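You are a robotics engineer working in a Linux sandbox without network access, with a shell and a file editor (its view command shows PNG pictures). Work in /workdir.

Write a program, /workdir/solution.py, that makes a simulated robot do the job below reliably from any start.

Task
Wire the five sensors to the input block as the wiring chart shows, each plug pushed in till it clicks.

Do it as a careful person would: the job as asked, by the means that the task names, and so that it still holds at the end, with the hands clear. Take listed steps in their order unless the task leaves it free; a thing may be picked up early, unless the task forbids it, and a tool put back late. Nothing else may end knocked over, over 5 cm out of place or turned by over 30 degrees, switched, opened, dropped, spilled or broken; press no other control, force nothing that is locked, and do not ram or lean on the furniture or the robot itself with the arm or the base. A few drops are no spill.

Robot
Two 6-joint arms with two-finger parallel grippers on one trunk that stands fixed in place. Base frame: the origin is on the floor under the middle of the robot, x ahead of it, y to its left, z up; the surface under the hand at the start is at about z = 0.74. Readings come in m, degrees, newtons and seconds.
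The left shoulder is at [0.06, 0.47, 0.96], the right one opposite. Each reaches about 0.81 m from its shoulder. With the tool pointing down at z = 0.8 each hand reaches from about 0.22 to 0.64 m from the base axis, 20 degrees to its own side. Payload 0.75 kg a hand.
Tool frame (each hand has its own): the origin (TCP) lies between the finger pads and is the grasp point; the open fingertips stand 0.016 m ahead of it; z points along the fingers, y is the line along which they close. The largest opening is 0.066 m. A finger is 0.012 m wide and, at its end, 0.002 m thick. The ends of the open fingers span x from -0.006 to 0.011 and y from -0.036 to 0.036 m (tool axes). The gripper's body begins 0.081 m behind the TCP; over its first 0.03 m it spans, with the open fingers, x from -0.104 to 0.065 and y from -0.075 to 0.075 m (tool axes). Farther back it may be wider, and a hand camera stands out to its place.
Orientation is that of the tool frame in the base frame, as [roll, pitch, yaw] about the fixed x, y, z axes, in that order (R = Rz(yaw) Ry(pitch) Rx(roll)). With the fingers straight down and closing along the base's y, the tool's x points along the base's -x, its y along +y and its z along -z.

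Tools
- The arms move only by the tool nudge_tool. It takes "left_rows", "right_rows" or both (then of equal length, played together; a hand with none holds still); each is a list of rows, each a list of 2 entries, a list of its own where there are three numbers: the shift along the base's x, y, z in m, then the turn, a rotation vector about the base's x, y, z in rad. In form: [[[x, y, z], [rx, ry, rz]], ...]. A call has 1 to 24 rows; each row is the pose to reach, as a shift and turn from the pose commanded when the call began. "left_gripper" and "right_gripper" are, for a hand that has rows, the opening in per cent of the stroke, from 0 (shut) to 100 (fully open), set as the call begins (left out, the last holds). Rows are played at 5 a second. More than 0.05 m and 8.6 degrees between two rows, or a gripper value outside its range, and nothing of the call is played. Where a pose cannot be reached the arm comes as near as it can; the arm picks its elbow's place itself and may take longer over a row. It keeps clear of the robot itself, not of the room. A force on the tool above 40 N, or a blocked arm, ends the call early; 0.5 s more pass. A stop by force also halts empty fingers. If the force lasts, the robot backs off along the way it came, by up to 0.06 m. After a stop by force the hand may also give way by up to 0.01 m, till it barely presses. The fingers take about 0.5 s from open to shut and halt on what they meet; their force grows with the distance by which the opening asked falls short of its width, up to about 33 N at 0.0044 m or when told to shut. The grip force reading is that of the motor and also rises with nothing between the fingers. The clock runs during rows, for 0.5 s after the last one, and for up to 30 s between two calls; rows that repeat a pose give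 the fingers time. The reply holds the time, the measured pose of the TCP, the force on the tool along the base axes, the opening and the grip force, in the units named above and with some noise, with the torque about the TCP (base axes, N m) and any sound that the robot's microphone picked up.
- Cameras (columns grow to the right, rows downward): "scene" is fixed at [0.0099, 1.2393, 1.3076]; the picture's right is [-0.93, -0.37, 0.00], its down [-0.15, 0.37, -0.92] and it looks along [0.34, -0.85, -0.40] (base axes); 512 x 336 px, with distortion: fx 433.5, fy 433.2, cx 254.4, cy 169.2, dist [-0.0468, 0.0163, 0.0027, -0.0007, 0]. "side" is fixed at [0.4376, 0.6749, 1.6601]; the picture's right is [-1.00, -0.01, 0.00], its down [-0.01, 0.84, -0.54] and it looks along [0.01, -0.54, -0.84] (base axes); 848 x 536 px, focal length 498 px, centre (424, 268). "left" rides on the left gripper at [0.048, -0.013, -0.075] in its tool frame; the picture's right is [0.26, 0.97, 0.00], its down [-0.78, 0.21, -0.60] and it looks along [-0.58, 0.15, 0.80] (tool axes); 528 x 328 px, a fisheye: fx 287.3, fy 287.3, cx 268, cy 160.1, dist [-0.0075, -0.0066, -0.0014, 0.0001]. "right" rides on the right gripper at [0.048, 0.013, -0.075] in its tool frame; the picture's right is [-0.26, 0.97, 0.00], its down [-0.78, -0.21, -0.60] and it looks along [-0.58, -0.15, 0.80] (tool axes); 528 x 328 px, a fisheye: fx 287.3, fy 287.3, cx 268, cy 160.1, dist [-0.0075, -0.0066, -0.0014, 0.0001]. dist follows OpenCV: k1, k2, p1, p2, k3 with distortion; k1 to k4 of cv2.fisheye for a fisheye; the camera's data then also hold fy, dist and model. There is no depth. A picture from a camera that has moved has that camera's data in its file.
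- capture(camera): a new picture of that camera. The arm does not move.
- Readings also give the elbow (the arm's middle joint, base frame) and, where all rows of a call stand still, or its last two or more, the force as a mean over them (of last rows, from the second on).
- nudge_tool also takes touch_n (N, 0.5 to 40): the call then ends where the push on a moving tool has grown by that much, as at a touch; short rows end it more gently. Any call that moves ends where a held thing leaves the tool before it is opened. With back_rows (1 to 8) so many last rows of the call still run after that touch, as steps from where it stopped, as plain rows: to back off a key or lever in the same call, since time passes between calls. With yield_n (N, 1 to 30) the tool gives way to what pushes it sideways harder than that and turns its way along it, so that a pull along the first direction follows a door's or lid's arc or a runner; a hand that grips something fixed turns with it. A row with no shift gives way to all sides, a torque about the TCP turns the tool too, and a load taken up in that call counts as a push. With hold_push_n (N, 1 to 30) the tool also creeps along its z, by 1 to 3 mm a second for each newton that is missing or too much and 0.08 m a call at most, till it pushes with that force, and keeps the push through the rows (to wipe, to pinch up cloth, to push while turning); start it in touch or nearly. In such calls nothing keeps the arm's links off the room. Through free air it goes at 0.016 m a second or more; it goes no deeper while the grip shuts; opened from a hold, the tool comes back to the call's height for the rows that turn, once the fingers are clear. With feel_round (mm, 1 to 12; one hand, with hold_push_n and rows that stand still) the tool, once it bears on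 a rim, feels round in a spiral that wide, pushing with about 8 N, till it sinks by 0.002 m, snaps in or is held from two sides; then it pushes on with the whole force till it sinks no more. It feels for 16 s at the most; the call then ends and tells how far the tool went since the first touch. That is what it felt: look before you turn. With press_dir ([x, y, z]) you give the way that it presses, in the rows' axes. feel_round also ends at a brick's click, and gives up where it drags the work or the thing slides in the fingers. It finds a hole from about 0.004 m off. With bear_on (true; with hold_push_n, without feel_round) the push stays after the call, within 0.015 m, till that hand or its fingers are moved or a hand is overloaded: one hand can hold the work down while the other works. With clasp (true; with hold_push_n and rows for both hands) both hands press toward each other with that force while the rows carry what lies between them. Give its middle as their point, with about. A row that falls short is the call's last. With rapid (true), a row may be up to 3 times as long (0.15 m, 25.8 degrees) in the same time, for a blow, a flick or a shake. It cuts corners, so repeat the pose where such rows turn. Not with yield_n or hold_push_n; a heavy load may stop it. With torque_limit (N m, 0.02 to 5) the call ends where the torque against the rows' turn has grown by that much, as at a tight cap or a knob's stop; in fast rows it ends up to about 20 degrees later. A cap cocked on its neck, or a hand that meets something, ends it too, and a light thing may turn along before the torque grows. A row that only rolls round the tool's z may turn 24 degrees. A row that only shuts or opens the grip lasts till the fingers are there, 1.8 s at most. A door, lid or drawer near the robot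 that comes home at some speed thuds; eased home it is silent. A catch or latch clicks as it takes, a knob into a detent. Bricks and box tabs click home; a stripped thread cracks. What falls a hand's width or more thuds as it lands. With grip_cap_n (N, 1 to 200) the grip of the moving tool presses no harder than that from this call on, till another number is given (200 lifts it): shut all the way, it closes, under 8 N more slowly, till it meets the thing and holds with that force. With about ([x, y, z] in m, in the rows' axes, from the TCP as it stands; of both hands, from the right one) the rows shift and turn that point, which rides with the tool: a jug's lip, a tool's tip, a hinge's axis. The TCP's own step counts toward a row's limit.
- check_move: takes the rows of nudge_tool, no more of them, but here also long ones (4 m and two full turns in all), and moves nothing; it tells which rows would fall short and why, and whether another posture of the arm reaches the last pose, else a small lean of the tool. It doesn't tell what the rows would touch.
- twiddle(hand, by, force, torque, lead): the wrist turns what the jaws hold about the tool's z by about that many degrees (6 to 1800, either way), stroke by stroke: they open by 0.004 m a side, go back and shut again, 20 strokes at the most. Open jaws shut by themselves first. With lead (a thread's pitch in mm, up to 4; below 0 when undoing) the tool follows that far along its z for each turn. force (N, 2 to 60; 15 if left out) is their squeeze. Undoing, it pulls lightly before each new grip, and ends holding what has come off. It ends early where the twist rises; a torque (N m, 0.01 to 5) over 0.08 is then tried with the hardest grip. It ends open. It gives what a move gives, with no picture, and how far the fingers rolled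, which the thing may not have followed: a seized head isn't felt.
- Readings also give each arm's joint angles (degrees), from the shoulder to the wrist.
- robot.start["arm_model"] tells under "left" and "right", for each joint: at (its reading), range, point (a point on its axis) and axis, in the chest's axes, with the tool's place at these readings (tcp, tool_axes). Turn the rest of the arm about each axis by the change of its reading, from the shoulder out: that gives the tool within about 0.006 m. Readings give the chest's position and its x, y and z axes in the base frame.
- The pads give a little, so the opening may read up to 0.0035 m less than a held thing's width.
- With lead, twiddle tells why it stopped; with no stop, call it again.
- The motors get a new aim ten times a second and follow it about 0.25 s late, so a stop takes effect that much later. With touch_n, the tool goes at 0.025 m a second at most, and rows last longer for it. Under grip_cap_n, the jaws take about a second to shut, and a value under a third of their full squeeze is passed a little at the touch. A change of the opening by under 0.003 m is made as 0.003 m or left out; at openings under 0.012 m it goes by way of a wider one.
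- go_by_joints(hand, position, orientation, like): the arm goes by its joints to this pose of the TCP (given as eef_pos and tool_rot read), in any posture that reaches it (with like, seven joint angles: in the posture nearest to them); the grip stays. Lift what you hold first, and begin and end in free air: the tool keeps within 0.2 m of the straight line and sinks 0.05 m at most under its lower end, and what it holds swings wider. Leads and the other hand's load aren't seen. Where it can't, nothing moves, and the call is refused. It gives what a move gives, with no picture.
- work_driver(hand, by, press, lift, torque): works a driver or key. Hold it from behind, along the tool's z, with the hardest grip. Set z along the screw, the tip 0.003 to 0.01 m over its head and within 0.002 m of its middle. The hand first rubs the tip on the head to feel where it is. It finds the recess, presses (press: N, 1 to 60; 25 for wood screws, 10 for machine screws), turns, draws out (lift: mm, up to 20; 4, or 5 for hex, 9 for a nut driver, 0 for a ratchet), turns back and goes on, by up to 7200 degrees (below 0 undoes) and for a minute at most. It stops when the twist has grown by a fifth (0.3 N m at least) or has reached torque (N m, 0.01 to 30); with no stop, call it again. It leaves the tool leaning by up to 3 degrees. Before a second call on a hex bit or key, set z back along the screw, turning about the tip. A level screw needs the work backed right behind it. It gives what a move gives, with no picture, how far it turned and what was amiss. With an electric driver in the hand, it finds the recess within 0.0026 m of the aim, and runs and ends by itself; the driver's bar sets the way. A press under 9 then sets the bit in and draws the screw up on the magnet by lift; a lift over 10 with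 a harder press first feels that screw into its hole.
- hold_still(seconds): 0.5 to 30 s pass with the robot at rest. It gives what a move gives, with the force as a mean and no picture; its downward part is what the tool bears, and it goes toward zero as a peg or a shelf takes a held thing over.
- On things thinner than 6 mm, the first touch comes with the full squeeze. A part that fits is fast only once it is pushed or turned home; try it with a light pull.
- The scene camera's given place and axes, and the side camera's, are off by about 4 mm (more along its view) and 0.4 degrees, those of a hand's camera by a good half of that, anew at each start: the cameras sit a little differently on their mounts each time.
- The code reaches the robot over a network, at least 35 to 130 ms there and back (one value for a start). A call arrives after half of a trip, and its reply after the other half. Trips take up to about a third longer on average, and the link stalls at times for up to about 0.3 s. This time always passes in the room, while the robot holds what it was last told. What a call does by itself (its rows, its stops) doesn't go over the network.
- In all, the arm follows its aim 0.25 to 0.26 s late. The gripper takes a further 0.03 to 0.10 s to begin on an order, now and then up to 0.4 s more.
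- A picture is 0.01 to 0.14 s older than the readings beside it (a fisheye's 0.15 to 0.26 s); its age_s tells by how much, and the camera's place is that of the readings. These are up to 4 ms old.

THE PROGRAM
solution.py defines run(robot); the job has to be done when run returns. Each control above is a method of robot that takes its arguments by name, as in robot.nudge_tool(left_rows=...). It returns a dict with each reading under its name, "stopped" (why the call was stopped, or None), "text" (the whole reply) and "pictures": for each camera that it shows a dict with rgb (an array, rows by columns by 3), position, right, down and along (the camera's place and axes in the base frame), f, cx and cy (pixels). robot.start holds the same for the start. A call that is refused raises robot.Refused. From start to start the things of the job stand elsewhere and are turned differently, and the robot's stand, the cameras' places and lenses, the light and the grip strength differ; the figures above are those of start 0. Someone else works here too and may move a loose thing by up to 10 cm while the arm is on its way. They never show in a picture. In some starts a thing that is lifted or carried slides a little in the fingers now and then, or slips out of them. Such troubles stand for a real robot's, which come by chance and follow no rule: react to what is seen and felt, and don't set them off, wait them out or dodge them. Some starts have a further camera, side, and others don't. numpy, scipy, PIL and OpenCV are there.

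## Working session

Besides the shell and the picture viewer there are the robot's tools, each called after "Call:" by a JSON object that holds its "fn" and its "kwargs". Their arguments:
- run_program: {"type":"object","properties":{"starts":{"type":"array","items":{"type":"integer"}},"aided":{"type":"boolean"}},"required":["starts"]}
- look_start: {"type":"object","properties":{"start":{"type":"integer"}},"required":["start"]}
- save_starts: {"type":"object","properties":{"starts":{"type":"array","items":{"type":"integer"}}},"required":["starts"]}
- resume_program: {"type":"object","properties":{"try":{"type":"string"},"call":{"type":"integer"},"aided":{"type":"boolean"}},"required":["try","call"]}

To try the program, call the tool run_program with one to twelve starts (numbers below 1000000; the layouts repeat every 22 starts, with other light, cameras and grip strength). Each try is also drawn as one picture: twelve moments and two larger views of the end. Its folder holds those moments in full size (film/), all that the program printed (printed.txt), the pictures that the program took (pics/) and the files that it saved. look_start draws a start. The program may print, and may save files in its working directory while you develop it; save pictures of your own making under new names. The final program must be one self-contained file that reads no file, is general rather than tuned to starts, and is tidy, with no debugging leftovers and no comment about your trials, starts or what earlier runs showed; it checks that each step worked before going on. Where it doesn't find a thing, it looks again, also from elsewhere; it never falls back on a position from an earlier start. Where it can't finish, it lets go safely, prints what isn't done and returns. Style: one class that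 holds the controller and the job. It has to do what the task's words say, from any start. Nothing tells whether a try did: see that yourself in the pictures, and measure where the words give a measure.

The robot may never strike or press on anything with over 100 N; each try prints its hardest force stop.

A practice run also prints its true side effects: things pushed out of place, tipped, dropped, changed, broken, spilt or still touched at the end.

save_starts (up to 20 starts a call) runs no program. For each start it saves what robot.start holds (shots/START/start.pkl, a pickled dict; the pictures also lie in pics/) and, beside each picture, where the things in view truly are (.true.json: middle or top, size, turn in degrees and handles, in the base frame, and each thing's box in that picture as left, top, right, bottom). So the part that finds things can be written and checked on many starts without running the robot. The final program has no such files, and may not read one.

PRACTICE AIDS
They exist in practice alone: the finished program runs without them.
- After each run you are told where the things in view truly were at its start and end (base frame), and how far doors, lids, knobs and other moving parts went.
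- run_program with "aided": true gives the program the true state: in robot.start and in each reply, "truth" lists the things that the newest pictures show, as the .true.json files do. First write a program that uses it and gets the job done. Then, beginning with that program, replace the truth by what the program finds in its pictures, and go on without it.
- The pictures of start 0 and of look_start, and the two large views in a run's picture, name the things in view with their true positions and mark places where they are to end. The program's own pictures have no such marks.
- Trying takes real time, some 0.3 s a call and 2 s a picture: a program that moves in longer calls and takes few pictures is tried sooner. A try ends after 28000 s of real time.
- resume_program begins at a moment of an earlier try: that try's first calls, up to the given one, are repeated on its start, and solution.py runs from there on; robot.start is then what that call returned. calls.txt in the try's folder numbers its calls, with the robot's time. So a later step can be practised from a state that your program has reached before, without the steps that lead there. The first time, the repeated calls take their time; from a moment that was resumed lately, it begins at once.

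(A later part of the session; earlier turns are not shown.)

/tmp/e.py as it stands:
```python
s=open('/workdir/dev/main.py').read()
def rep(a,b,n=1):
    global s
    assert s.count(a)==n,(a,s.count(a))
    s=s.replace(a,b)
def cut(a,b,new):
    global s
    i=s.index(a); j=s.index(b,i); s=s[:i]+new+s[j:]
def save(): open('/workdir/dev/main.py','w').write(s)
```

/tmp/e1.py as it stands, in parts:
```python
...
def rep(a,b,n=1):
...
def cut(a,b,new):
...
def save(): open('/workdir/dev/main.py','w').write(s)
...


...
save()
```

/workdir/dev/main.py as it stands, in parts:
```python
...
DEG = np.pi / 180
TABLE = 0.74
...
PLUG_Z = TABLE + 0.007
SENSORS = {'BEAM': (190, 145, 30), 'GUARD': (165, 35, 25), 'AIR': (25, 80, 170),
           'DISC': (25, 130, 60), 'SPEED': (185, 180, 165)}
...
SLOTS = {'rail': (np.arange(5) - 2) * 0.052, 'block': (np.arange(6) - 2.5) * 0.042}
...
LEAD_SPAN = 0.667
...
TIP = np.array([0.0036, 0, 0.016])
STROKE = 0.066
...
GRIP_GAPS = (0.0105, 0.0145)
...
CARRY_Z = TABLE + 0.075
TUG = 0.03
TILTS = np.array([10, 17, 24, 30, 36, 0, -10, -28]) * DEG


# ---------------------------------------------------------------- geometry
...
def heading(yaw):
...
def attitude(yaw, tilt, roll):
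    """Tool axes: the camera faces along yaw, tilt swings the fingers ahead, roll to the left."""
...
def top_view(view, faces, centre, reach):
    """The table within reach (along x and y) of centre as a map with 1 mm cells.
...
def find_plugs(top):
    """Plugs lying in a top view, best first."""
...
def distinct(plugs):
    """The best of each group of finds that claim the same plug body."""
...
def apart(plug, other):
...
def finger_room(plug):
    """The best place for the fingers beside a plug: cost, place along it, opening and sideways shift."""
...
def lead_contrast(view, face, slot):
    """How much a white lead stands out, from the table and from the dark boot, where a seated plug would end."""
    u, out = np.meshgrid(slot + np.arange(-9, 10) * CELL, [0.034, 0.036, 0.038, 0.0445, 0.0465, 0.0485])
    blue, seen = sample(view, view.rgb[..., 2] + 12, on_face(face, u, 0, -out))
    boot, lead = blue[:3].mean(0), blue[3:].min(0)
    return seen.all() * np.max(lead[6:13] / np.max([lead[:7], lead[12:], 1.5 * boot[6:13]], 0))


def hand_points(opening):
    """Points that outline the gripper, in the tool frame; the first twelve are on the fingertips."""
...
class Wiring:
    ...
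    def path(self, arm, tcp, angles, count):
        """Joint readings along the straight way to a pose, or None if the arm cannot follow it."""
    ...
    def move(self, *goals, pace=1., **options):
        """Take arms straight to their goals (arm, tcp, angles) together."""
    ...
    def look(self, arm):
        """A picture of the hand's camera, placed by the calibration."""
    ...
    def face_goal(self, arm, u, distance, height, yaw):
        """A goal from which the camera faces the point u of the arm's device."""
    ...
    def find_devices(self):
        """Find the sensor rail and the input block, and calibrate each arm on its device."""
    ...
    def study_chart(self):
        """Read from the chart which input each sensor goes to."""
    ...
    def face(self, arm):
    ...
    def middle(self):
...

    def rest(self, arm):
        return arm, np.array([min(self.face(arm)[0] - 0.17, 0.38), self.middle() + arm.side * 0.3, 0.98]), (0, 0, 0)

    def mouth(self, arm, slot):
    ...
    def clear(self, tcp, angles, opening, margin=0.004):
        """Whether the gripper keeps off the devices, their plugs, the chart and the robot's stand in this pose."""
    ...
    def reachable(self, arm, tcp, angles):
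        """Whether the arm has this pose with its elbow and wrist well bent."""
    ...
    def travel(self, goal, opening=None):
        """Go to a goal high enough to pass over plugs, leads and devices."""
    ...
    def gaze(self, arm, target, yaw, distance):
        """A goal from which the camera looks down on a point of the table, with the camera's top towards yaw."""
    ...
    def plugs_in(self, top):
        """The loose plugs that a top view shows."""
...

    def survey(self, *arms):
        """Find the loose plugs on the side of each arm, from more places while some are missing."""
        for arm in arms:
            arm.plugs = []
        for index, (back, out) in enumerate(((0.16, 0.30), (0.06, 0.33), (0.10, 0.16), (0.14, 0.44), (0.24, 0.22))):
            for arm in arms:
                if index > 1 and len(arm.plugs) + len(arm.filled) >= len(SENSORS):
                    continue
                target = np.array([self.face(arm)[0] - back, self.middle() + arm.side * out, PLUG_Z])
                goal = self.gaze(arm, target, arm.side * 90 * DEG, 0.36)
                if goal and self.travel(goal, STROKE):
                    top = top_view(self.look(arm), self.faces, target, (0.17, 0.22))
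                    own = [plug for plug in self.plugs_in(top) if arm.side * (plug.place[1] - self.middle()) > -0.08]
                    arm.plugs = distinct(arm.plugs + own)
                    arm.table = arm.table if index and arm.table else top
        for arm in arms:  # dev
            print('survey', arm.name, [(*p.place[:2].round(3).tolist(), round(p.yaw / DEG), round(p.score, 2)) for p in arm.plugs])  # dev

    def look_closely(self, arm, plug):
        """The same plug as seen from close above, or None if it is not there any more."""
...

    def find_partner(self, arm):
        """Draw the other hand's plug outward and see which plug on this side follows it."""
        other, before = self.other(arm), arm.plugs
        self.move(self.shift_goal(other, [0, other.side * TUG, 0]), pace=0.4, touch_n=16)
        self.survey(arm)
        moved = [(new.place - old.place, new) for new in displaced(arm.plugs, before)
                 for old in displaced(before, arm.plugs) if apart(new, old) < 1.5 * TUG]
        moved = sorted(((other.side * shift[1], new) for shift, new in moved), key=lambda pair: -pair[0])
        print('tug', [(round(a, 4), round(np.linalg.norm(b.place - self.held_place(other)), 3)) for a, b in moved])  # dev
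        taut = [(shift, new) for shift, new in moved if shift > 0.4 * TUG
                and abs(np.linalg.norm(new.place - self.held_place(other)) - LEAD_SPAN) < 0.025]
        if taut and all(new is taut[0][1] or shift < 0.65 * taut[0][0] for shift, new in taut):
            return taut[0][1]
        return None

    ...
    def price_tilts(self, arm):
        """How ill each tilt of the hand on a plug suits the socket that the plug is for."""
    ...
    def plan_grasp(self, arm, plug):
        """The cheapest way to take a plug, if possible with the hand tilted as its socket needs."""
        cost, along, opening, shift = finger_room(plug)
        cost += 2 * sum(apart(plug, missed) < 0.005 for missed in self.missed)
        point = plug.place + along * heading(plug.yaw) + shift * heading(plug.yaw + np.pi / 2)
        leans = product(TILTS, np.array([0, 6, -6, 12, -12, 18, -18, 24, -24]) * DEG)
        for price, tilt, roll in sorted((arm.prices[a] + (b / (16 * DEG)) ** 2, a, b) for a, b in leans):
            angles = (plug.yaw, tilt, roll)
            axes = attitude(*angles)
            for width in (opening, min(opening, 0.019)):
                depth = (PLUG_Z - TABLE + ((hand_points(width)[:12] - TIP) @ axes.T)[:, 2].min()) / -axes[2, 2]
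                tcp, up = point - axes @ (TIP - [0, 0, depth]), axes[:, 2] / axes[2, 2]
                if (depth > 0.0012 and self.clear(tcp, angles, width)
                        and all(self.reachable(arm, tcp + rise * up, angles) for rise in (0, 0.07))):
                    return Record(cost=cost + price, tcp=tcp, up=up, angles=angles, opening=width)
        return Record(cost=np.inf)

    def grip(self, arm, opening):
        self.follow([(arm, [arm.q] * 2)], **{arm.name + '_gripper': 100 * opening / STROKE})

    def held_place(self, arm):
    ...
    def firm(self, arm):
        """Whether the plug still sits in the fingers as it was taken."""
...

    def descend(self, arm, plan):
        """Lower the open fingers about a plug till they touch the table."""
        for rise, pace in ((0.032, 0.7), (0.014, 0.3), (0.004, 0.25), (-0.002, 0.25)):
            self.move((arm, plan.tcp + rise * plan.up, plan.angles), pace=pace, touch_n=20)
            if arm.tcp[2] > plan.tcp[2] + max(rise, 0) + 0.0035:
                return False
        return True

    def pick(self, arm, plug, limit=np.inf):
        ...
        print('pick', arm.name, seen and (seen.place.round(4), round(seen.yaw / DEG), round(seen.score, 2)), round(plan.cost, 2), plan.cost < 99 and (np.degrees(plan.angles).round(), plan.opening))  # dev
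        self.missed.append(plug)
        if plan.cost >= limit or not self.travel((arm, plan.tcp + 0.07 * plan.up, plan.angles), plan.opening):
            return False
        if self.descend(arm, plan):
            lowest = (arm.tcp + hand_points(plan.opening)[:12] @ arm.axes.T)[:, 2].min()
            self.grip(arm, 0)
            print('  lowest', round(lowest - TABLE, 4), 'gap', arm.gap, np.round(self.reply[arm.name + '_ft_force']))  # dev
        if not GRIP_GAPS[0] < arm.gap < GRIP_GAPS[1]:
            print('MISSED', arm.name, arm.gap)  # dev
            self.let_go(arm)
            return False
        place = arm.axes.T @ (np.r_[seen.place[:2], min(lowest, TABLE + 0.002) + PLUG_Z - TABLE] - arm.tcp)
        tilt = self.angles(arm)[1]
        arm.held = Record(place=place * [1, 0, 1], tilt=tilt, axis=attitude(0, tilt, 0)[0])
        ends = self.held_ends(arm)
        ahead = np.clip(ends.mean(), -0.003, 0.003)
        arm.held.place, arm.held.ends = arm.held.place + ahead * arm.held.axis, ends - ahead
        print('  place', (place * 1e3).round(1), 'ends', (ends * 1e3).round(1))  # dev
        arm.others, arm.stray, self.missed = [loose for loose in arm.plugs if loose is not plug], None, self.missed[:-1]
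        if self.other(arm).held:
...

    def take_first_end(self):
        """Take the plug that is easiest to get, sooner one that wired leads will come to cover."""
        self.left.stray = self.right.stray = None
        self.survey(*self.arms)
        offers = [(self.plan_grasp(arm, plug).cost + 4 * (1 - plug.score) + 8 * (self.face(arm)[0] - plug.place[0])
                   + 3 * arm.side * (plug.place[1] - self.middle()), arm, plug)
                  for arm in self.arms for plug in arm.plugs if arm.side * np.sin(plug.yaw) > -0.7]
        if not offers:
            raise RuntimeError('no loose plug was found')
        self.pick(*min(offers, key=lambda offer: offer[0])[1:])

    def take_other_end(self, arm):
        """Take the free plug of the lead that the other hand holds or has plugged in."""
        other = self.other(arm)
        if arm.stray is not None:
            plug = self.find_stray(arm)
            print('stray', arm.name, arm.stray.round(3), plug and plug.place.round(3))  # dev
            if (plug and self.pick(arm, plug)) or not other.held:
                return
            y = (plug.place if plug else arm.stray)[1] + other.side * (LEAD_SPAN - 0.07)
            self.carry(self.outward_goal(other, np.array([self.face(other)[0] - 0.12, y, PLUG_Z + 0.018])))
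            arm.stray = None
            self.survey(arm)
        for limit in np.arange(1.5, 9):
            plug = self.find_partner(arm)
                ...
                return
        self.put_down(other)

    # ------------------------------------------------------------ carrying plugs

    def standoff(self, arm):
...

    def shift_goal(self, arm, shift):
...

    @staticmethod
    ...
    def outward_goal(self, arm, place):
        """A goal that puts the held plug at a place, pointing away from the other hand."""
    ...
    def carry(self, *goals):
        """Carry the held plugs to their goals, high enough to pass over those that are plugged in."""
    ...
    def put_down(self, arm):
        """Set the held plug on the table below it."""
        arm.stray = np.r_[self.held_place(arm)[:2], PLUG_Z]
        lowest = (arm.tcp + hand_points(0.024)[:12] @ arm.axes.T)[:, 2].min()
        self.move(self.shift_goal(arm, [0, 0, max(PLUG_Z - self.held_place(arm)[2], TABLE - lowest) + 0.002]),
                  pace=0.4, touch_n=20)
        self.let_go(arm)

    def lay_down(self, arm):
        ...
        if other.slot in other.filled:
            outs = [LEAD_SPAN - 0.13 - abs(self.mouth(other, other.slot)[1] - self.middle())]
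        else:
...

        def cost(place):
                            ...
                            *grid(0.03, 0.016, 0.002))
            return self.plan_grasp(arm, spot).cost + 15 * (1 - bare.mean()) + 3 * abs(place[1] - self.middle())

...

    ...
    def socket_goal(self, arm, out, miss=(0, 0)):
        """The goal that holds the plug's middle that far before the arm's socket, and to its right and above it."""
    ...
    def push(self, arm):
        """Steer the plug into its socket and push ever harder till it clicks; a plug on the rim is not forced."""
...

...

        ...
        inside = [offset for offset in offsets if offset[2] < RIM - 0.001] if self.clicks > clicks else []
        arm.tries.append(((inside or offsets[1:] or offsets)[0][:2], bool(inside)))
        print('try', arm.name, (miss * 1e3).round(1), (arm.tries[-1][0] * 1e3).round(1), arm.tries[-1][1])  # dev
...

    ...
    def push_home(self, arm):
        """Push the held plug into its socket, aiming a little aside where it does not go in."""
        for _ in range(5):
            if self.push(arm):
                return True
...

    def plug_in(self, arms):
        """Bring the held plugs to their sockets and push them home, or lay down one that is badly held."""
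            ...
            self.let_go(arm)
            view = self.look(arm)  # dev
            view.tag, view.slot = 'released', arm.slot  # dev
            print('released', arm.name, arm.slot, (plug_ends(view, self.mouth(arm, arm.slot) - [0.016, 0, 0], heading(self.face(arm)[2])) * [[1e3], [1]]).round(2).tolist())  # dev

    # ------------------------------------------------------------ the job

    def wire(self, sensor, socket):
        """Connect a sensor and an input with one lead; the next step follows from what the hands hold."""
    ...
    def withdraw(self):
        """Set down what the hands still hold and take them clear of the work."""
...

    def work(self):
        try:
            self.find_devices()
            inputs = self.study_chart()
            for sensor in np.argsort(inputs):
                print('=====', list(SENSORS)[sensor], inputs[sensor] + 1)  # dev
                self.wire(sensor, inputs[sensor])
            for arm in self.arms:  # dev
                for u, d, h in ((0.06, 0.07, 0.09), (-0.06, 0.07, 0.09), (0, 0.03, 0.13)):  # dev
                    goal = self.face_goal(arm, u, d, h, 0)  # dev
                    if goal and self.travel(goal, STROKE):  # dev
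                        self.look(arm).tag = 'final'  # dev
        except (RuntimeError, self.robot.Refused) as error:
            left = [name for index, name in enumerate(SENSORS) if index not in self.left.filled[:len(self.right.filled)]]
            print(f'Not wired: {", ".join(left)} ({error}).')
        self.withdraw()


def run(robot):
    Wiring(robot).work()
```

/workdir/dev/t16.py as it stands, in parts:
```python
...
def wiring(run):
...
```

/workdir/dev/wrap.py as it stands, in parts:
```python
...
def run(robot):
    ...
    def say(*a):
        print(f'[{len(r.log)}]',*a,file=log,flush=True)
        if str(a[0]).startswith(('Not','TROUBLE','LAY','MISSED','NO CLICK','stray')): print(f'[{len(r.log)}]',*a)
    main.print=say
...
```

```bash
cd /workdir; cat /tmp/e.py - > /tmp/e1.py <<'EOF'
rep('''    boot, lead = blue[:3].mean(0), blue[3:].min(0)
    return seen.all() * np.max(lead[6:13] / np.max([lead[:7], lead[12:], 1.5 * boot[6:13]], 0))
''','''    boot, lead = blue[:3].mean(0), blue[3:].min(0)
    return np.max(lead[6:13] / np.max([lead[:7], lead[12:], 1.5 * boot[6:13]], 0)) if seen.all() else 0
''')
cut('''    def survey(self, *arms):''','''        for arm in arms:  # dev''','''    def survey(self, *arms):
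        """Find the loose plugs that are for each arm, from more places while some are missing or doubtful."""
        for arm in arms:
            arm.plugs = []
        for index, (back, out) in enumerate(SURVEY):
            for arm in arms:
                if index > 1 and sum(plug.score > 0.75 for plug in arm.plugs) + len(arm.filled) >= len(SENSORS):
                    continue
                target = np.array([self.face(arm)[0] - back, self.middle() + arm.side * out, PLUG_Z])
                goal = self.gaze(arm, target, arm.side * 90 * DEG, 0.36)
                if goal and self.travel(goal, STROKE):
                    top = top_view(self.look(arm), self.faces, target, (0.17, 0.22))
                    arm.plugs = distinct(arm.plugs + [plug for plug in self.plugs_in(top) if self.outward(
                        arm, plug.place + 0.15 * heading(plug.yaw)) > 0])
                    arm.table = arm.table if index and arm.table else top
''')
rep('''TUG = 0.03
''','''TUG = 0.03
# Points to look down on for plugs: how far before the devices, and how far out from the middle.
SURVEY = [(0.16, 0.30), (0.06, 0.33), (0.10, 0.16), (0.14, 0.44), (0.24, 0.22), (0.17, 0.06)]
''')
rep('''    def rest(self, arm):''','''    def outward(self, arm, place):
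        """How far a place is from the middle, on the arm's side."""
        return arm.side * (place[1] - self.middle())

    def rest(self, arm):''')
rep('''    def find_partner(self, arm):
        """Draw the other hand's plug outward and see which plug on this side follows it."""
        other, before = self.other(arm), arm.plugs
        self.move(self.shift_goal(other, [0, other.side * TUG, 0]), pace=0.4, touch_n=16)
''','''    def find_partner(self, arm, across):
        """Draw the other hand's plug outward, and that far across, and see which plug on this side follows it."""
        other, before = self.other(arm), arm.plugs
        self.move(self.shift_goal(other, [across, other.side * TUG, 0]), pace=0.4, touch_n=16)
''')
cut('''        cost, along, opening, shift = finger_room(plug)''','''    def grip(self''','''        hindrance, along, opening, shift = finger_room(plug)
        hindrance += 2 * sum(apart(plug, missed) < 0.005 for missed in self.missed)
        point = plug.place + along * heading(plug.yaw) + shift * heading(plug.yaw + np.pi / 2)
        leans = product(TILTS, np.array([0, 6, -6, 12, -12, 18, -18, 24, -24]) * DEG)
        for price, tilt, roll in sorted((arm.prices[a] + (b / (16 * DEG)) ** 4, a, b) for a, b in leans):
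            angles = (plug.yaw, tilt, roll)
            axes = attitude(*angles)
            for width in (opening, min(opening, 0.019)):
                depth = (PLUG_Z - TABLE + ((hand_points(width)[:12] - TIP) @ axes.T)[:, 2].min()) / -axes[2, 2]
                tcp, up = point - axes @ (TIP - [0, 0, depth]), axes[:, 2] / axes[2, 2]
                if (depth > (0.0022 if width > 0.019 else 0.0012) and self.clear(tcp, angles, width)
                        and all(self.reachable(arm, tcp + rise * up, angles) for rise in (0, 0.07))):
                    return Record(hindrance=hindrance, price=price, tcp=tcp, up=up, angles=angles, opening=width)
        return Record(hindrance=np.inf, price=np.inf)

''')
rep("(b / (16 * DEG)) ** 4","(b / (16 * DEG)) ** 2 + (b / (22 * DEG)) ** 8")
cut('''    def descend(self, arm, plan):''','''        if not GRIP_GAPS[0] < arm.gap''','''    def finger_height(self, arm):
        return (arm.tcp + hand_points(arm.gap)[:12] @ arm.axes.T)[:, 2].min() - TABLE

    def descend(self, arm, plan):
        """Lower the open fingers about a plug till they touch the table."""
        for rise, pace in ((0.032, 0.7), (0.014, 0.3), (0.004, 0.25), (-0.002, 0.25)):
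            self.move((arm, plan.tcp + rise * plan.up, plan.angles), pace=pace, touch_n=20)
            if arm.tcp[2] > plan.tcp[2] + max(rise, 0) + 0.0035:
                return False
        for _ in range(3):
            if self.finger_height(arm) > -0.0002:
                print('  deeper', round(self.finger_height(arm), 4))  # dev
                self.move(self.shift_goal(arm, -0.0025 * plan.up), pace=0.25, touch_n=20)
        return True

    def pick(self, arm, plug, limit=np.inf):
        """Take a plug by its body and draw it off the table and the device, if its hindrance is under limit."""
        seen = self.look_closely(arm, plug)
        plan = seen and self.plan_grasp(arm, seen)
        print('pick', arm.name, seen and (seen.place.round(4), round(seen.yaw / DEG), round(seen.score, 2)), plan and (round(plan.hindrance, 2), round(plan.price, 2), plan.price < 99 and (np.degrees(plan.angles).round(), plan.opening)))  # dev
        self.missed.append(plug)
        if not (plan and plan.hindrance < limit
                and self.travel((arm, plan.tcp + 0.07 * plan.up, plan.angles), plan.opening)):
            return False
        if self.descend(arm, plan):
            height = min(self.finger_height(arm), 0.002)
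            self.grip(arm, 0)
            print('  lowest', round(height, 4), 'gap', arm.gap, np.round(self.reply[arm.name + '_ft_force']))  # dev
''')
rep("np.r_[seen.place[:2], min(lowest, TABLE + 0.002) + PLUG_Z - TABLE] - arm.tcp","seen.place + [0, 0, height] - arm.tcp")
cut('''    def take_first_end(self):''','''    def take_other_end(self''','''    def ease(self, arm, plug):
        """A cost that is low for a plug that is free now, but that wired leads will cover or push off the table."""
        plan, back = self.plan_grasp(arm, plug), self.face(arm)[0] - plug.place[0]
        return (5 * np.hypot(back / 0.27, self.outward(arm, plug.place) / 0.38) - 60 * max(0, back - 0.26)
                + 0.6 * plan.hindrance + 0.15 * plan.price + 3 * (1 - plug.score))

    def take_first_end(self):
        """Take a plug of any loose lead."""
        self.left.stray = self.right.stray = None
        self.survey(*self.arms)
        offers = [(arm, plug) for arm in self.arms for plug in arm.plugs]
        if not offers:
            raise LookupError('no loose plug was found')
        self.pick(*min(offers, key=lambda offer: self.ease(*offer)))

''')
cut('''            if (plug and self.pick(arm, plug)) or not other.held:''','''    # ------------------------------------------------------------ carrying''','''            if not plug and not other.held:
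                raise LookupError(f'a plug for the {arm.device} was not found')
            if (plug and self.pick(arm, plug)) or not other.held:
                return
            y = (plug.place if plug else arm.stray)[1] + other.side * (LEAD_SPAN - 0.07)
            self.carry(self.outward_goal(other, np.array([self.face(other)[0] - 0.12, y, PLUG_Z + 0.018])))
            arm.stray = None
            self.survey(arm)
        across = 0
        for limit in (1.5, 2.5, 4.5, 6.5, 9):
            plug = self.find_partner(arm, across)
            if plug and self.plan_grasp(arm, plug).hindrance < limit and self.pick(arm, plug, limit + 1):
                return
            if self.outward(other, self.held_place(other)) > 0.5:
                break
            back = np.clip(0.26 - self.face(arm)[0] + plug.place[0], 0.08, 0.2) if plug else 0.13
            across = np.clip(self.standoff(other) - back, -TUG, TUG)
        self.put_down(other)
        self.missed.append(Record(place=other.stray))

''')
rep('''        lowest = (arm.tcp + hand_points(0.024)[:12] @ arm.axes.T)[:, 2].min()
        self.move(self.shift_goal(arm, [0, 0, max(PLUG_Z - self.held_place(arm)[2], TABLE - lowest) + 0.002]),
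                  pace=0.4, touch_n=20)
''','''        sink = min(self.held_place(arm)[2] - PLUG_Z, self.finger_height(arm)) - 0.002
        self.move(self.shift_goal(arm, [0, 0, -sink]), pace=0.4, touch_n=20)
''')
rep('''            return self.plan_grasp(arm, spot).cost + 15 * (1 - bare.mean()) + 3 * abs(place[1] - self.middle())''','''            plan = self.plan_grasp(arm, spot)
            return plan.hindrance + plan.price + 15 * (1 - bare.mean()) + 3 * self.outward(arm, place)''')
rep("abs(self.mouth(other, other.slot)[1] - self.middle())","self.outward(other, self.mouth(other, other.slot))")
rep("arm.tries.append(((inside or offsets[1:] or offsets)[0][:2], bool(inside)))","arm.tries.append(((inside or offsets)[0][:2], bool(inside)))")
cut('''        for _ in range(5):
            if self.push(arm):''','''    def plug_in(self''','''        for _ in range(4):
            if self.push(arm):
                return True
            print('NO CLICK', arm.name)  # dev
            for out in (0.05, 0.037):
                self.move(self.socket_goal(arm, out), pace=0.3)
            if not self.firm(arm):
                break
        return False

''')
cut('''            view = self.look(arm)  # dev
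            view.tag, view.slot''','''    # ------------------------------------------------------------ the job''','''
    def recheck(self, arm):
        """Look at the arm's sockets, and strike off those whose plugs have come out again."""
        goals = [self.face_goal(arm, u, 0.08, 0.08, 0) for u in (-0.085, 0, 0.085)]
        views = [self.look(arm) for goal in goals if goal and self.travel(goal, STROKE)]
        print('recheck', arm.name, [[round(float(lead_contrast(view, self.face(arm), u)), 2) for u in SLOTS[arm.device]] for view in views])  # dev
        for slot in list(arm.filled):
            contrasts = [lead_contrast(view, self.face(arm), SLOTS[arm.device][slot]) for view in views]
            if 0 < max(contrasts, default=0) < 1.2:
                arm.filled.remove(slot)
                arm.stray, arm.others = self.mouth(arm, slot), []
        self.travel(self.rest(arm))

''')
cut('''    def work(self):''','''def run(robot)''','''    def work(self):
        """Wire the leads in the order of the inputs, so that no seated plug is in the way of the leaning hand."""
        inputs = [None] * len(SENSORS)
        try:
            self.find_devices()
            inputs = self.study_chart()
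            for _ in range(3):
                for sensor in np.argsort(inputs):
                    print('=====', list(SENSORS)[sensor], inputs[sensor] + 1)  # dev
                    self.wire(sensor, inputs[sensor])
                for arm in self.arms:
                    self.recheck(arm)
                if all(len(arm.filled) == len(SENSORS) for arm in self.arms):
                    break
        except (RuntimeError, LookupError, self.robot.Refused) as error:
            print(f'Stopped: {error}.')
        self.withdraw()
        for sensor, name in enumerate(SENSORS):
            if sensor not in self.left.filled or inputs[sensor] not in self.right.filled:
                print(f'Not wired: {name}.')


''')
save()
EOF
python3 /tmp/e1.py; sed -i "s/('Not','TROUBLE'/('Not','Stopped','TROUBLE'/" dev/wrap.py; cp dev/wrap.py solution.py; python3 -m pyflakes dev/main.py 2>&1 | head; grep -n "\.cost" dev/main.py; cat > dev/t25.py <<'EOF'
import sys; sys.path.insert(0,'dev'); from t16 import *
w,d=wiring('015_start9'); print(w.faces)
v=[v for v in d['views'] if v.call==37][0]; top=top_view(v,w.faces,np.array([0.35,0.25,PLUG_Z]),(0.17,0.22))
arm=w.left; arm.slot=1; w.price_tilts(arm)
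for p in find_plugs(top):
    g=w.plan_grasp(arm,p); print(p.place.round(3),round(p.yaw/DEG),round(g.hindrance,2),round(g.price,2),np.degrees(g.angles).round(),g.opening,round(w.ease(arm,p),2))
for x in np.arange(0.205,0.27,0.01):
    g=w.plan_grasp(arm,Record(place=np.array([x,0.4,PLUG_Z]),yaw=90*DEG,top=top)); print(round(x,3),round(g.hindrance,2),round(g.price,2),g.price<99 and (np.degrees(g.angles).round(),g.opening))
EOF
python3 dev/t25.py
```

```text
python3.13: No module named pyflakes
{'rail': array([ 0.46264382,  0.19600166, -0.00115344]), 'block': array([ 0.45710231, -0.25372496,  0.01024873])}
[0.265 0.272 0.747] 90 0.0 0.0 [90. 10.  0.] 0.024 5.63
[0.334 0.318 0.747] 89 0.0 0.0 [89. 10.  0.] 0.024 5.39
[0.353 0.218 0.747] 92 0.0 0.0 [92. 10.  0.] 0.024 4.17
[0.219 0.201 0.747] 113 0.0 0.57 [113.  10.  12.] 0.024 6.23
0.205 0.0 1.63 (array([90.,  0., 18.]), np.float64(0.024))
0.215 0.0 0.73 (array([90.,  0., 12.]), np.float64(0.024))
0.225 0.0 0.57 (array([90., 10., 12.]), np.float64(0.024))
0.235 0.0 0.57 (array([90., 10., 12.]), np.float64(0.024))
0.245 0.0 0.57 (array([90., 10., 12.]), np.float64(0.024))
0.255 0.0 0.14 (array([90., 10.,  6.]), np.float64(0.024))
0.265 0.0 0.0 (array([90., 10.,  0.]), np.float64(0.024))
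```

```bash
cd /workdir; sed -i 's/60 \* max(0, back - 0.26)/60 * max(0, back - 0.21)/' dev/main.py; python3 dev/t25.py | head -5
```

```text
{'rail': array([ 0.46264382,  0.19600166, -0.00115344]), 'block': array([ 0.45710231, -0.25372496,  0.01024873])}
[0.265 0.272 0.747] 90 0.0 0.0 [90. 10.  0.] 0.024 5.63
[0.334 0.318 0.747] 89 0.0 0.0 [89. 10.  0.] 0.024 5.39
[0.353 0.218 0.747] 92 0.0 0.0 [92. 10.  0.] 0.024 4.17
[0.219 0.201 0.747] 113 0.0 0.57 [113.  10.  12.] 0.024 4.19
```

Call:
{"fn": "run_program", "kwargs": {"starts": [9,13,21,1], "aided": true}}

```text
start 9: the program ran to its end; ended at 540 s after 368 calls; force stops 0; side effects: none; picture: runs/016_start9/film.png
truly, at the start (base frame, m): sensor lead middle [0.244, -0.056, 0.743]; sensor plug middle [0.267, 0.273, 0.747], turned -180.0 degrees; sensor plug middle [0.242, -0.388, 0.747], turned -177.0 degrees; sensor lead middle [0.286, -0.122, 0.744]; sensor plug middle [0.219, 0.203, 0.747], turned 22.0 degrees; sensor plug middle [0.323, -0.454, 0.746], turned -172.0 degrees; sensor lead middle [0.362, -0.116, 0.743]; sensor plug middle [0.355, 0.219, 0.747], turned -176.0 degrees; sensor plug middle [0.368, -0.451, 0.747], turned -179.0 degrees; sensor lead middle [0.329, -0.017, 0.743]; sensor plug middle [0.336, 0.317, 0.747], turned -2.0 degrees; sensor plug middle [0.35, -0.349, 0.747], turned -166.0 degrees; sensor lead middle [0.439, -0.196, 0.743]; sensor plug middle [0.393, 0.136, 0.747], turned -172.0 degrees; sensor plug middle [0.488, -0.527, 0.747], turned -171.0 degrees; wiring chart middle [0.686, -0.148, 0.873], turned -74.0 degrees
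truly, at the end (base frame, m): sensor lead middle [0.336, -0.107, 0.762]; sensor plug middle [0.45, 0.143, 0.79], turned 84.0 degrees; sensor plug middle [0.45, -0.36, 0.789], turned -96.0 degrees; sensor lead middle [0.336, 0.05, 0.758]; sensor plug middle [0.45, 0.299, 0.79], turned -88.0 degrees; sensor plug middle [0.45, -0.191, 0.79], turned -93.0 degrees; sensor lead middle [0.35, -0.048, 0.756]; sensor plug middle [0.449, 0.092, 0.789], turned 9.0 degrees; sensor plug middle [0.449, -0.234, 0.79], turned -84.0 degrees; sensor lead middle [0.344, -0.012, 0.759]; sensor plug middle [0.449, 0.247, 0.79], turned 12.0 degrees; sensor plug middle [0.45, -0.276, 0.79], turned -71.0 degrees; sensor lead middle [0.346, 0.03, 0.761]; sensor plug middle [0.449, 0.195, 0.79], turned 82.0 degrees; sensor plug middle [0.45, -0.15, 0.79], turned -144.0 degrees

start 13: the program ran to its end; ended at 745 s after 518 calls; force stops 13, the hardest at 44 N; side effects: none; picture: runs/016_start13/film.png
truly, at the start (base frame, m): sensor lead middle [0.339, 0.066, 0.743]; sensor plug middle [0.305, 0.399, 0.747], turned 6.0 degrees; sensor plug middle [0.374, -0.267, 0.747], turned 3.0 degrees; sensor lead middle [0.37, 0.253, 0.743]; sensor plug middle [0.374, 0.587, 0.747], turned 180.0 degrees; sensor plug middle [0.391, -0.08, 0.747], turned -168.0 degrees; sensor lead middle [0.423, 0.099, 0.744]; sensor plug middle [0.375, 0.42, 0.747], turned -173.0 degrees; sensor lead middle [0.406, 0.18, 0.743]; sensor plug middle [0.41, 0.51, 0.746], turned 9.0 degrees; sensor plug middle [0.398, -0.153, 0.747], turned 177.0 degrees; sensor lead middle [0.461, 0.057, 0.743]; sensor plug middle [0.481, 0.387, 0.746], turned -3.0 degrees; sensor plug middle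 [0.42, -0.272, 0.746], turned 178.0 degrees; wiring chart middle [0.752, 0.088, 0.873], turned -91.0 degrees
truly, at the end (base frame, m): sensor lead middle [0.392, 0.182, 0.761]; sensor plug middle [0.499, 0.446, 0.789], turned -67.0 degrees; sensor plug middle [0.5, -0.075, 0.79], turned -108.0 degrees; sensor lead middle [0.386, 0.255, 0.757]; sensor plug middle [0.499, 0.498, 0.789], turned 35.0 degrees; sensor plug middle [0.499, 0.008, 0.789], turned -107.0 degrees; sensor lead middle [0.391, 0.1, 0.76]; sensor plug middle [0.5, 0.343, 0.79], turned -86.0 degrees; sensor plug middle [0.5, -0.16, 0.79], turned -89.0 degrees; sensor lead middle [0.372, 0.125, 0.756]; sensor plug middle [0.5, 0.291, 0.79], turned -96.0 degrees; sensor plug middle [0.5, -0.034, 0.79], turned -97.0 degrees; sensor lead middle [0.446, 0.206, 0.758]; sensor plug middle [0.5, 0.395, 0.79], turned -89.0 degrees; sensor plug middle [0.5, 0.05, 0.79], turned -90.0 degrees
[160] NO CLICK right
[415] NO CLICK right
[431] NO CLICK right
[447] NO CLICK right
[463] NO CLICK right
[466] LAY DOWN right [ 0.314 -0.194  0.765]
[477] stray right [ 0.313 -0.196  0.747] [ 0.314 -0.215  0.747]

start 21: the program ran to its end; ended at 1531 s after 1062 calls; force stops 7, the hardest at 57 N; side effects: none; picture: runs/016_start21/film.png
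truly, at the start (base frame, m): sensor lead middle [0.419, 0.118, 0.743]; sensor plug middle [0.401, 0.452, 0.747], turned 3.0 degrees; sensor plug middle [0.436, -0.216, 0.747], turned -176.0 degrees; sensor lead middle [0.536, 0.233, 0.743]; sensor plug middle [0.488, 0.561, 0.746], turned -179.0 degrees; sensor plug middle [0.601, -0.095, 0.746], turned 8.0 degrees; sensor lead middle [0.486, 0.155, 0.743]; sensor plug middle [0.48, 0.49, 0.747], turned 0.0 degrees; sensor plug middle [0.49, -0.18, 0.747], turned -179.0 degrees; sensor lead middle [0.526, 0.193, 0.744]; sensor plug middle [0.521, 0.527, 0.746], turned -176.0 degrees; sensor plug middle [0.521, -0.141, 0.746], turned -1.0 degrees; sensor lead middle [0.562, 0.098, 0.744]; sensor plug middle [0.582, 0.432, 0.746], turned 180.0 degrees; sensor plug middle [0.543, -0.236, 0.746], turned -3.0 degrees
truly, at the end (base frame, m): sensor lead middle [0.465, 0.134, 0.757]; sensor plug middle [0.599, 0.291, 0.789], turned -44.0 degrees; sensor plug middle [0.599, -0.034, 0.79], turned 122.0 degrees; sensor lead middle [0.498, 0.463, 0.743]; sensor plug middle [0.455, 0.795, 0.747], turned 128.0 degrees; sensor plug middle [0.554, 0.132, 0.747], turned -169.0 degrees; sensor lead middle [0.489, 0.187, 0.762]; sensor plug middle [0.599, 0.447, 0.789], turned -85.0 degrees; sensor plug middle [0.599, -0.076, 0.789], turned -95.0 degrees; sensor lead middle [0.486, 0.251, 0.755]; sensor plug middle [0.599, 0.499, 0.789], turned 85.0 degrees; sensor plug middle [0.599, 0.008, 0.789], turned -97.0 degrees; sensor lead middle [0.478, 0.25, 0.76]; sensor plug middle [0.599, 0.396, 0.789], turned 84.0 degrees; sensor plug middle [0.599, 0.05, 0.789], turned -95.0 degrees
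[73] LAY DOWN right [ 0.47  -0.217  0.765]
[84] stray right [ 0.469 -0.218  0.747] [ 0.469 -0.22   0.747]
[100] LAY DOWN left [0.431 0.503 0.765]
[111] stray left [0.43  0.504 0.747] [0.432 0.512 0.747]
[122] MISSED left 0.0192
[160] MISSED left 0.0149
[284] NO CLICK right
[311] MISSED right 0.0205
[410] MISSED left 0.0149
[450] LAY DOWN left [0.431 0.503 0.765]
[460] stray left [0.478 0.446 0.747] [0.497 0.477 0.747]
[493] NO CLICK left
[496] LAY DOWN left [0.431 0.503 0.765]
[507] stray left [0.431 0.503 0.747] [0.434 0.505 0.747]
[1060] Stopped: the lead could not be taken and plugged in.
[1062] Not wired: DISC.

start 1: the program ran to its end; ended at 669 s after 463 calls; force stops 0; side effects: none; picture: runs/016_start1/film.png
truly, at the start (base frame, m): sensor lead middle [0.251, 0.132, 0.743]; sensor plug middle [0.236, 0.467, 0.747], turned 2.0 degrees; sensor plug middle [0.266, -0.202, 0.747], turned -176.0 degrees; sensor lead middle [0.252, 0.195, 0.744]; sensor plug middle [0.281, 0.519, 0.746], turned -171.0 degrees; sensor plug middle [0.302, -0.108, 0.751], turned 32.0 degrees; sensor lead middle [0.294, 0.119, 0.745]; sensor plug middle [0.28, 0.444, 0.747], turned 8.0 degrees; sensor plug middle [0.323, -0.206, 0.746], turned 179.0 degrees; sensor lead middle [0.444, 0.195, 0.743]; sensor plug middle [0.439, 0.529, 0.747], turned 1.0 degrees; sensor plug middle [0.448, -0.14, 0.747], turned -179.0 degrees; sensor lead middle [0.334, 0.046, 0.743]; sensor plug middle [0.398, 0.372, 0.747], turned 169.0 degrees; sensor plug middle [0.272, -0.28, 0.747], turned -8.0 degrees; wiring chart middle [0.658, 0.099, 0.873], turned -88.0 degrees
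truly, at the end (base frame, m): sensor lead middle [0.336, 0.041, 0.766]; sensor plug middle [0.45, 0.293, 0.79], turned 90.0 degrees; sensor plug middle [0.45, -0.21, 0.79], turned 86.0 degrees; sensor lead middle [0.298, 0.102, 0.757]; sensor plug middle [0.449, 0.241, 0.79], turned -88.0 degrees; sensor plug middle [0.449, -0.084, 0.79], turned -92.0 degrees; sensor lead middle [0.346, 0.134, 0.762]; sensor plug middle [0.449, 0.397, 0.789], turned -83.0 degrees; sensor plug middle [0.45, -0.126, 0.79], turned 86.0 degrees; sensor lead middle [0.344, 0.212, 0.754]; sensor plug middle [0.45, 0.449, 0.789], turned 86.0 degrees; sensor plug middle [0.45, -0.042, 0.79], turned 92.0 degrees; sensor lead middle [0.321, 0.147, 0.757]; sensor plug middle [0.45, 0.345, 0.79], turned 85.0 degrees; sensor plug middle [0.45, 0.0, 0.79], turned 140.0 degrees
[334] LAY DOWN right [ 0.268 -0.267  0.765]
[345] stray right [ 0.267 -0.268  0.747] [ 0.264 -0.273  0.747]
```

```bash
cd /workdir; ls runs/016_start13; cat dev/stops.py; python3 dev/stops.py 016_start13 016_start21 | cut -c1-200 | head -40
```

```text
calls.txt
film
film.png
log.txt
pics
printed.txt
rec.pkl
solution.py
import sys,pickle,glob
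for run in sys.argv[1:]:
    d=pickle.load(open(sorted(glob.glob('runs/*'+run))[-1]+'/rec.pkl','rb'))
    for i,(n,k,r) in enumerate(d['log']):
        if isinstance(r,str): print(run,i+1,'REFUSED',r[:150])
        elif r.get('stopped') or (r.get('heard') and r['heard']!='snap'): print(run,i+1,[x[0] for x in k if 'rows' in x],(r['stopped'] or '')[:140],r.get('heard'))
016_start13 412 ['r'] stopped in row 3 (right hand): the force on the tool passed its limit at 40 N (the readings are from after the stop); the commanded pose is  None
016_start13 413 ['r'] stopped in row 4 (right hand): the force on the tool passed its limit at 40 N (the readings are from after the stop); the commanded pose is  None
016_start13 414 ['r'] stopped in row 5 (right hand): the force on the tool passed its limit at 44 N (the readings are from after the stop); the commanded pose is  None
016_start13 427 ['r'] stopped in row 5 (right hand): the force on the tool passed its limit at 40 N (the readings are from after the stop); the commanded pose is  None
016_start13 428 ['r'] stopped in row 5 (right hand): the force on the tool passed its limit at 40 N (the readings are from after the stop); the commanded pose is  None
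016_start13 429 ['r'] stopped in row 5 (right hand): the force on the tool passed its limit at 40 N (the readings are from after the stop); the commanded pose is  None
016_start13 430 ['r'] stopped in row 5 (right hand): the force on the tool passed its limit at 40 N (the readings are from after the stop); the commanded pose is  None
016_start13 443 ['r'] stopped in row 4 (right hand): the force on the tool passed its limit at 40 N (the readings are from after the stop); the commanded pose is  None
016_start13 444 ['r'] stopped in row 5 (right hand): the force on the tool passed its limit at 40 N (the readings are from after the stop); the commanded pose is  None
016_start13 445 ['r'] stopped in row 4 (right hand): the force on the tool passed its limit at 40 N (the readings are from after the stop); the commanded pose is  None
016_start13 446 ['r'] stopped in row 5 (right hand): the force on the tool passed its limit at 40 N (the readings are from after the stop); the commanded pose is  None
016_start13 460 ['r'] stopped in row 4 (right hand): the force on the tool passed its limit at 40 N (the readings are from after the stop); the commanded pose is  None
016_start13 461 ['r'] stopped in row 5 (right hand): the force on the tool passed its limit at 40 N (the readings are from after the stop); the commanded pose is  None
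016_start13 462 ['r'] stopped in row 5 (right hand): the arm was blocked (hand on something outside); the commanded pose is now the measured one None
016_start21 122 ['l'] stopped in row 1 (left hand): the force on the tool passed its limit at 56 N (the readings are from after the stop); the commanded pose is n None
016_start21 131 ['r'] stopped in row 1 (right hand): the force on the tool changed by as much as was asked; the commanded pose now lies on the row's line, as far  None
016_start21 136 ['r'] stopped in row 3 (right hand): the force on the tool changed by as much as was asked; the commanded pose now lies on the row's line, as far  None
016_start21 141 ['r'] stopped in row 2 (right hand): the force on the tool changed by as much as was asked; the commanded pose now lies on the row's line, as far  None
016_start21 146 ['r'] stopped in row 5 (right hand): the force on the tool changed by as much as was asked; the commanded pose now lies on the row's line, as far  None
016_start21 160 ['l'] stopped in row 1 (left hand): the force on the tool passed its limit at 52 N (the readings are from after the stop); the commanded pose is n None
016_start21 163 ['r'] stopped in row 6 (right hand): the force on the tool changed by as much as was asked; the commanded pose now lies on the row's line, as far  None
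016_start21 227 ['r'] stopped in row 1 (right hand): the force on the tool changed by as much as was asked; the commanded pose now lies on the row's line, as far  None
016_start21 232 ['r'] stopped in row 2 (right hand): the force on the tool changed by as much as was asked; the commanded pose now lies on the row's line, as far  None
016_start21 237 ['r'] stopped in row 2 (right hand): the force on the tool changed by as much as was asked; the commanded pose now lies on the row's line, as far  None
016_start21 410 ['l'] stopped in row 1 (left hand): the force on the tool passed its limit at 49 N (the readings are from after the stop); the commanded pose is n None
016_start21 452 ['l', 'r'] stopped in row 19 (left hand): the force on the tool passed its limit at 40 N (the readings are from after the stop); the commanded pose is  None
016_start21 491 ['l'] stopped in row 4 (left hand): the force on the tool passed its limit at 40 N (the readings are from after the stop); the commanded pose is n None
016_start21 492 ['l'] stopped in row 5 (left hand): the force on the tool passed its limit at 40 N (the readings are from after the stop); the commanded pose is n None
016_start21 518 ['l'] stopped in row 1 (left hand): the force on the tool passed its limit at 57 N (the readings are from after the stop); the commanded pose is n None
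```

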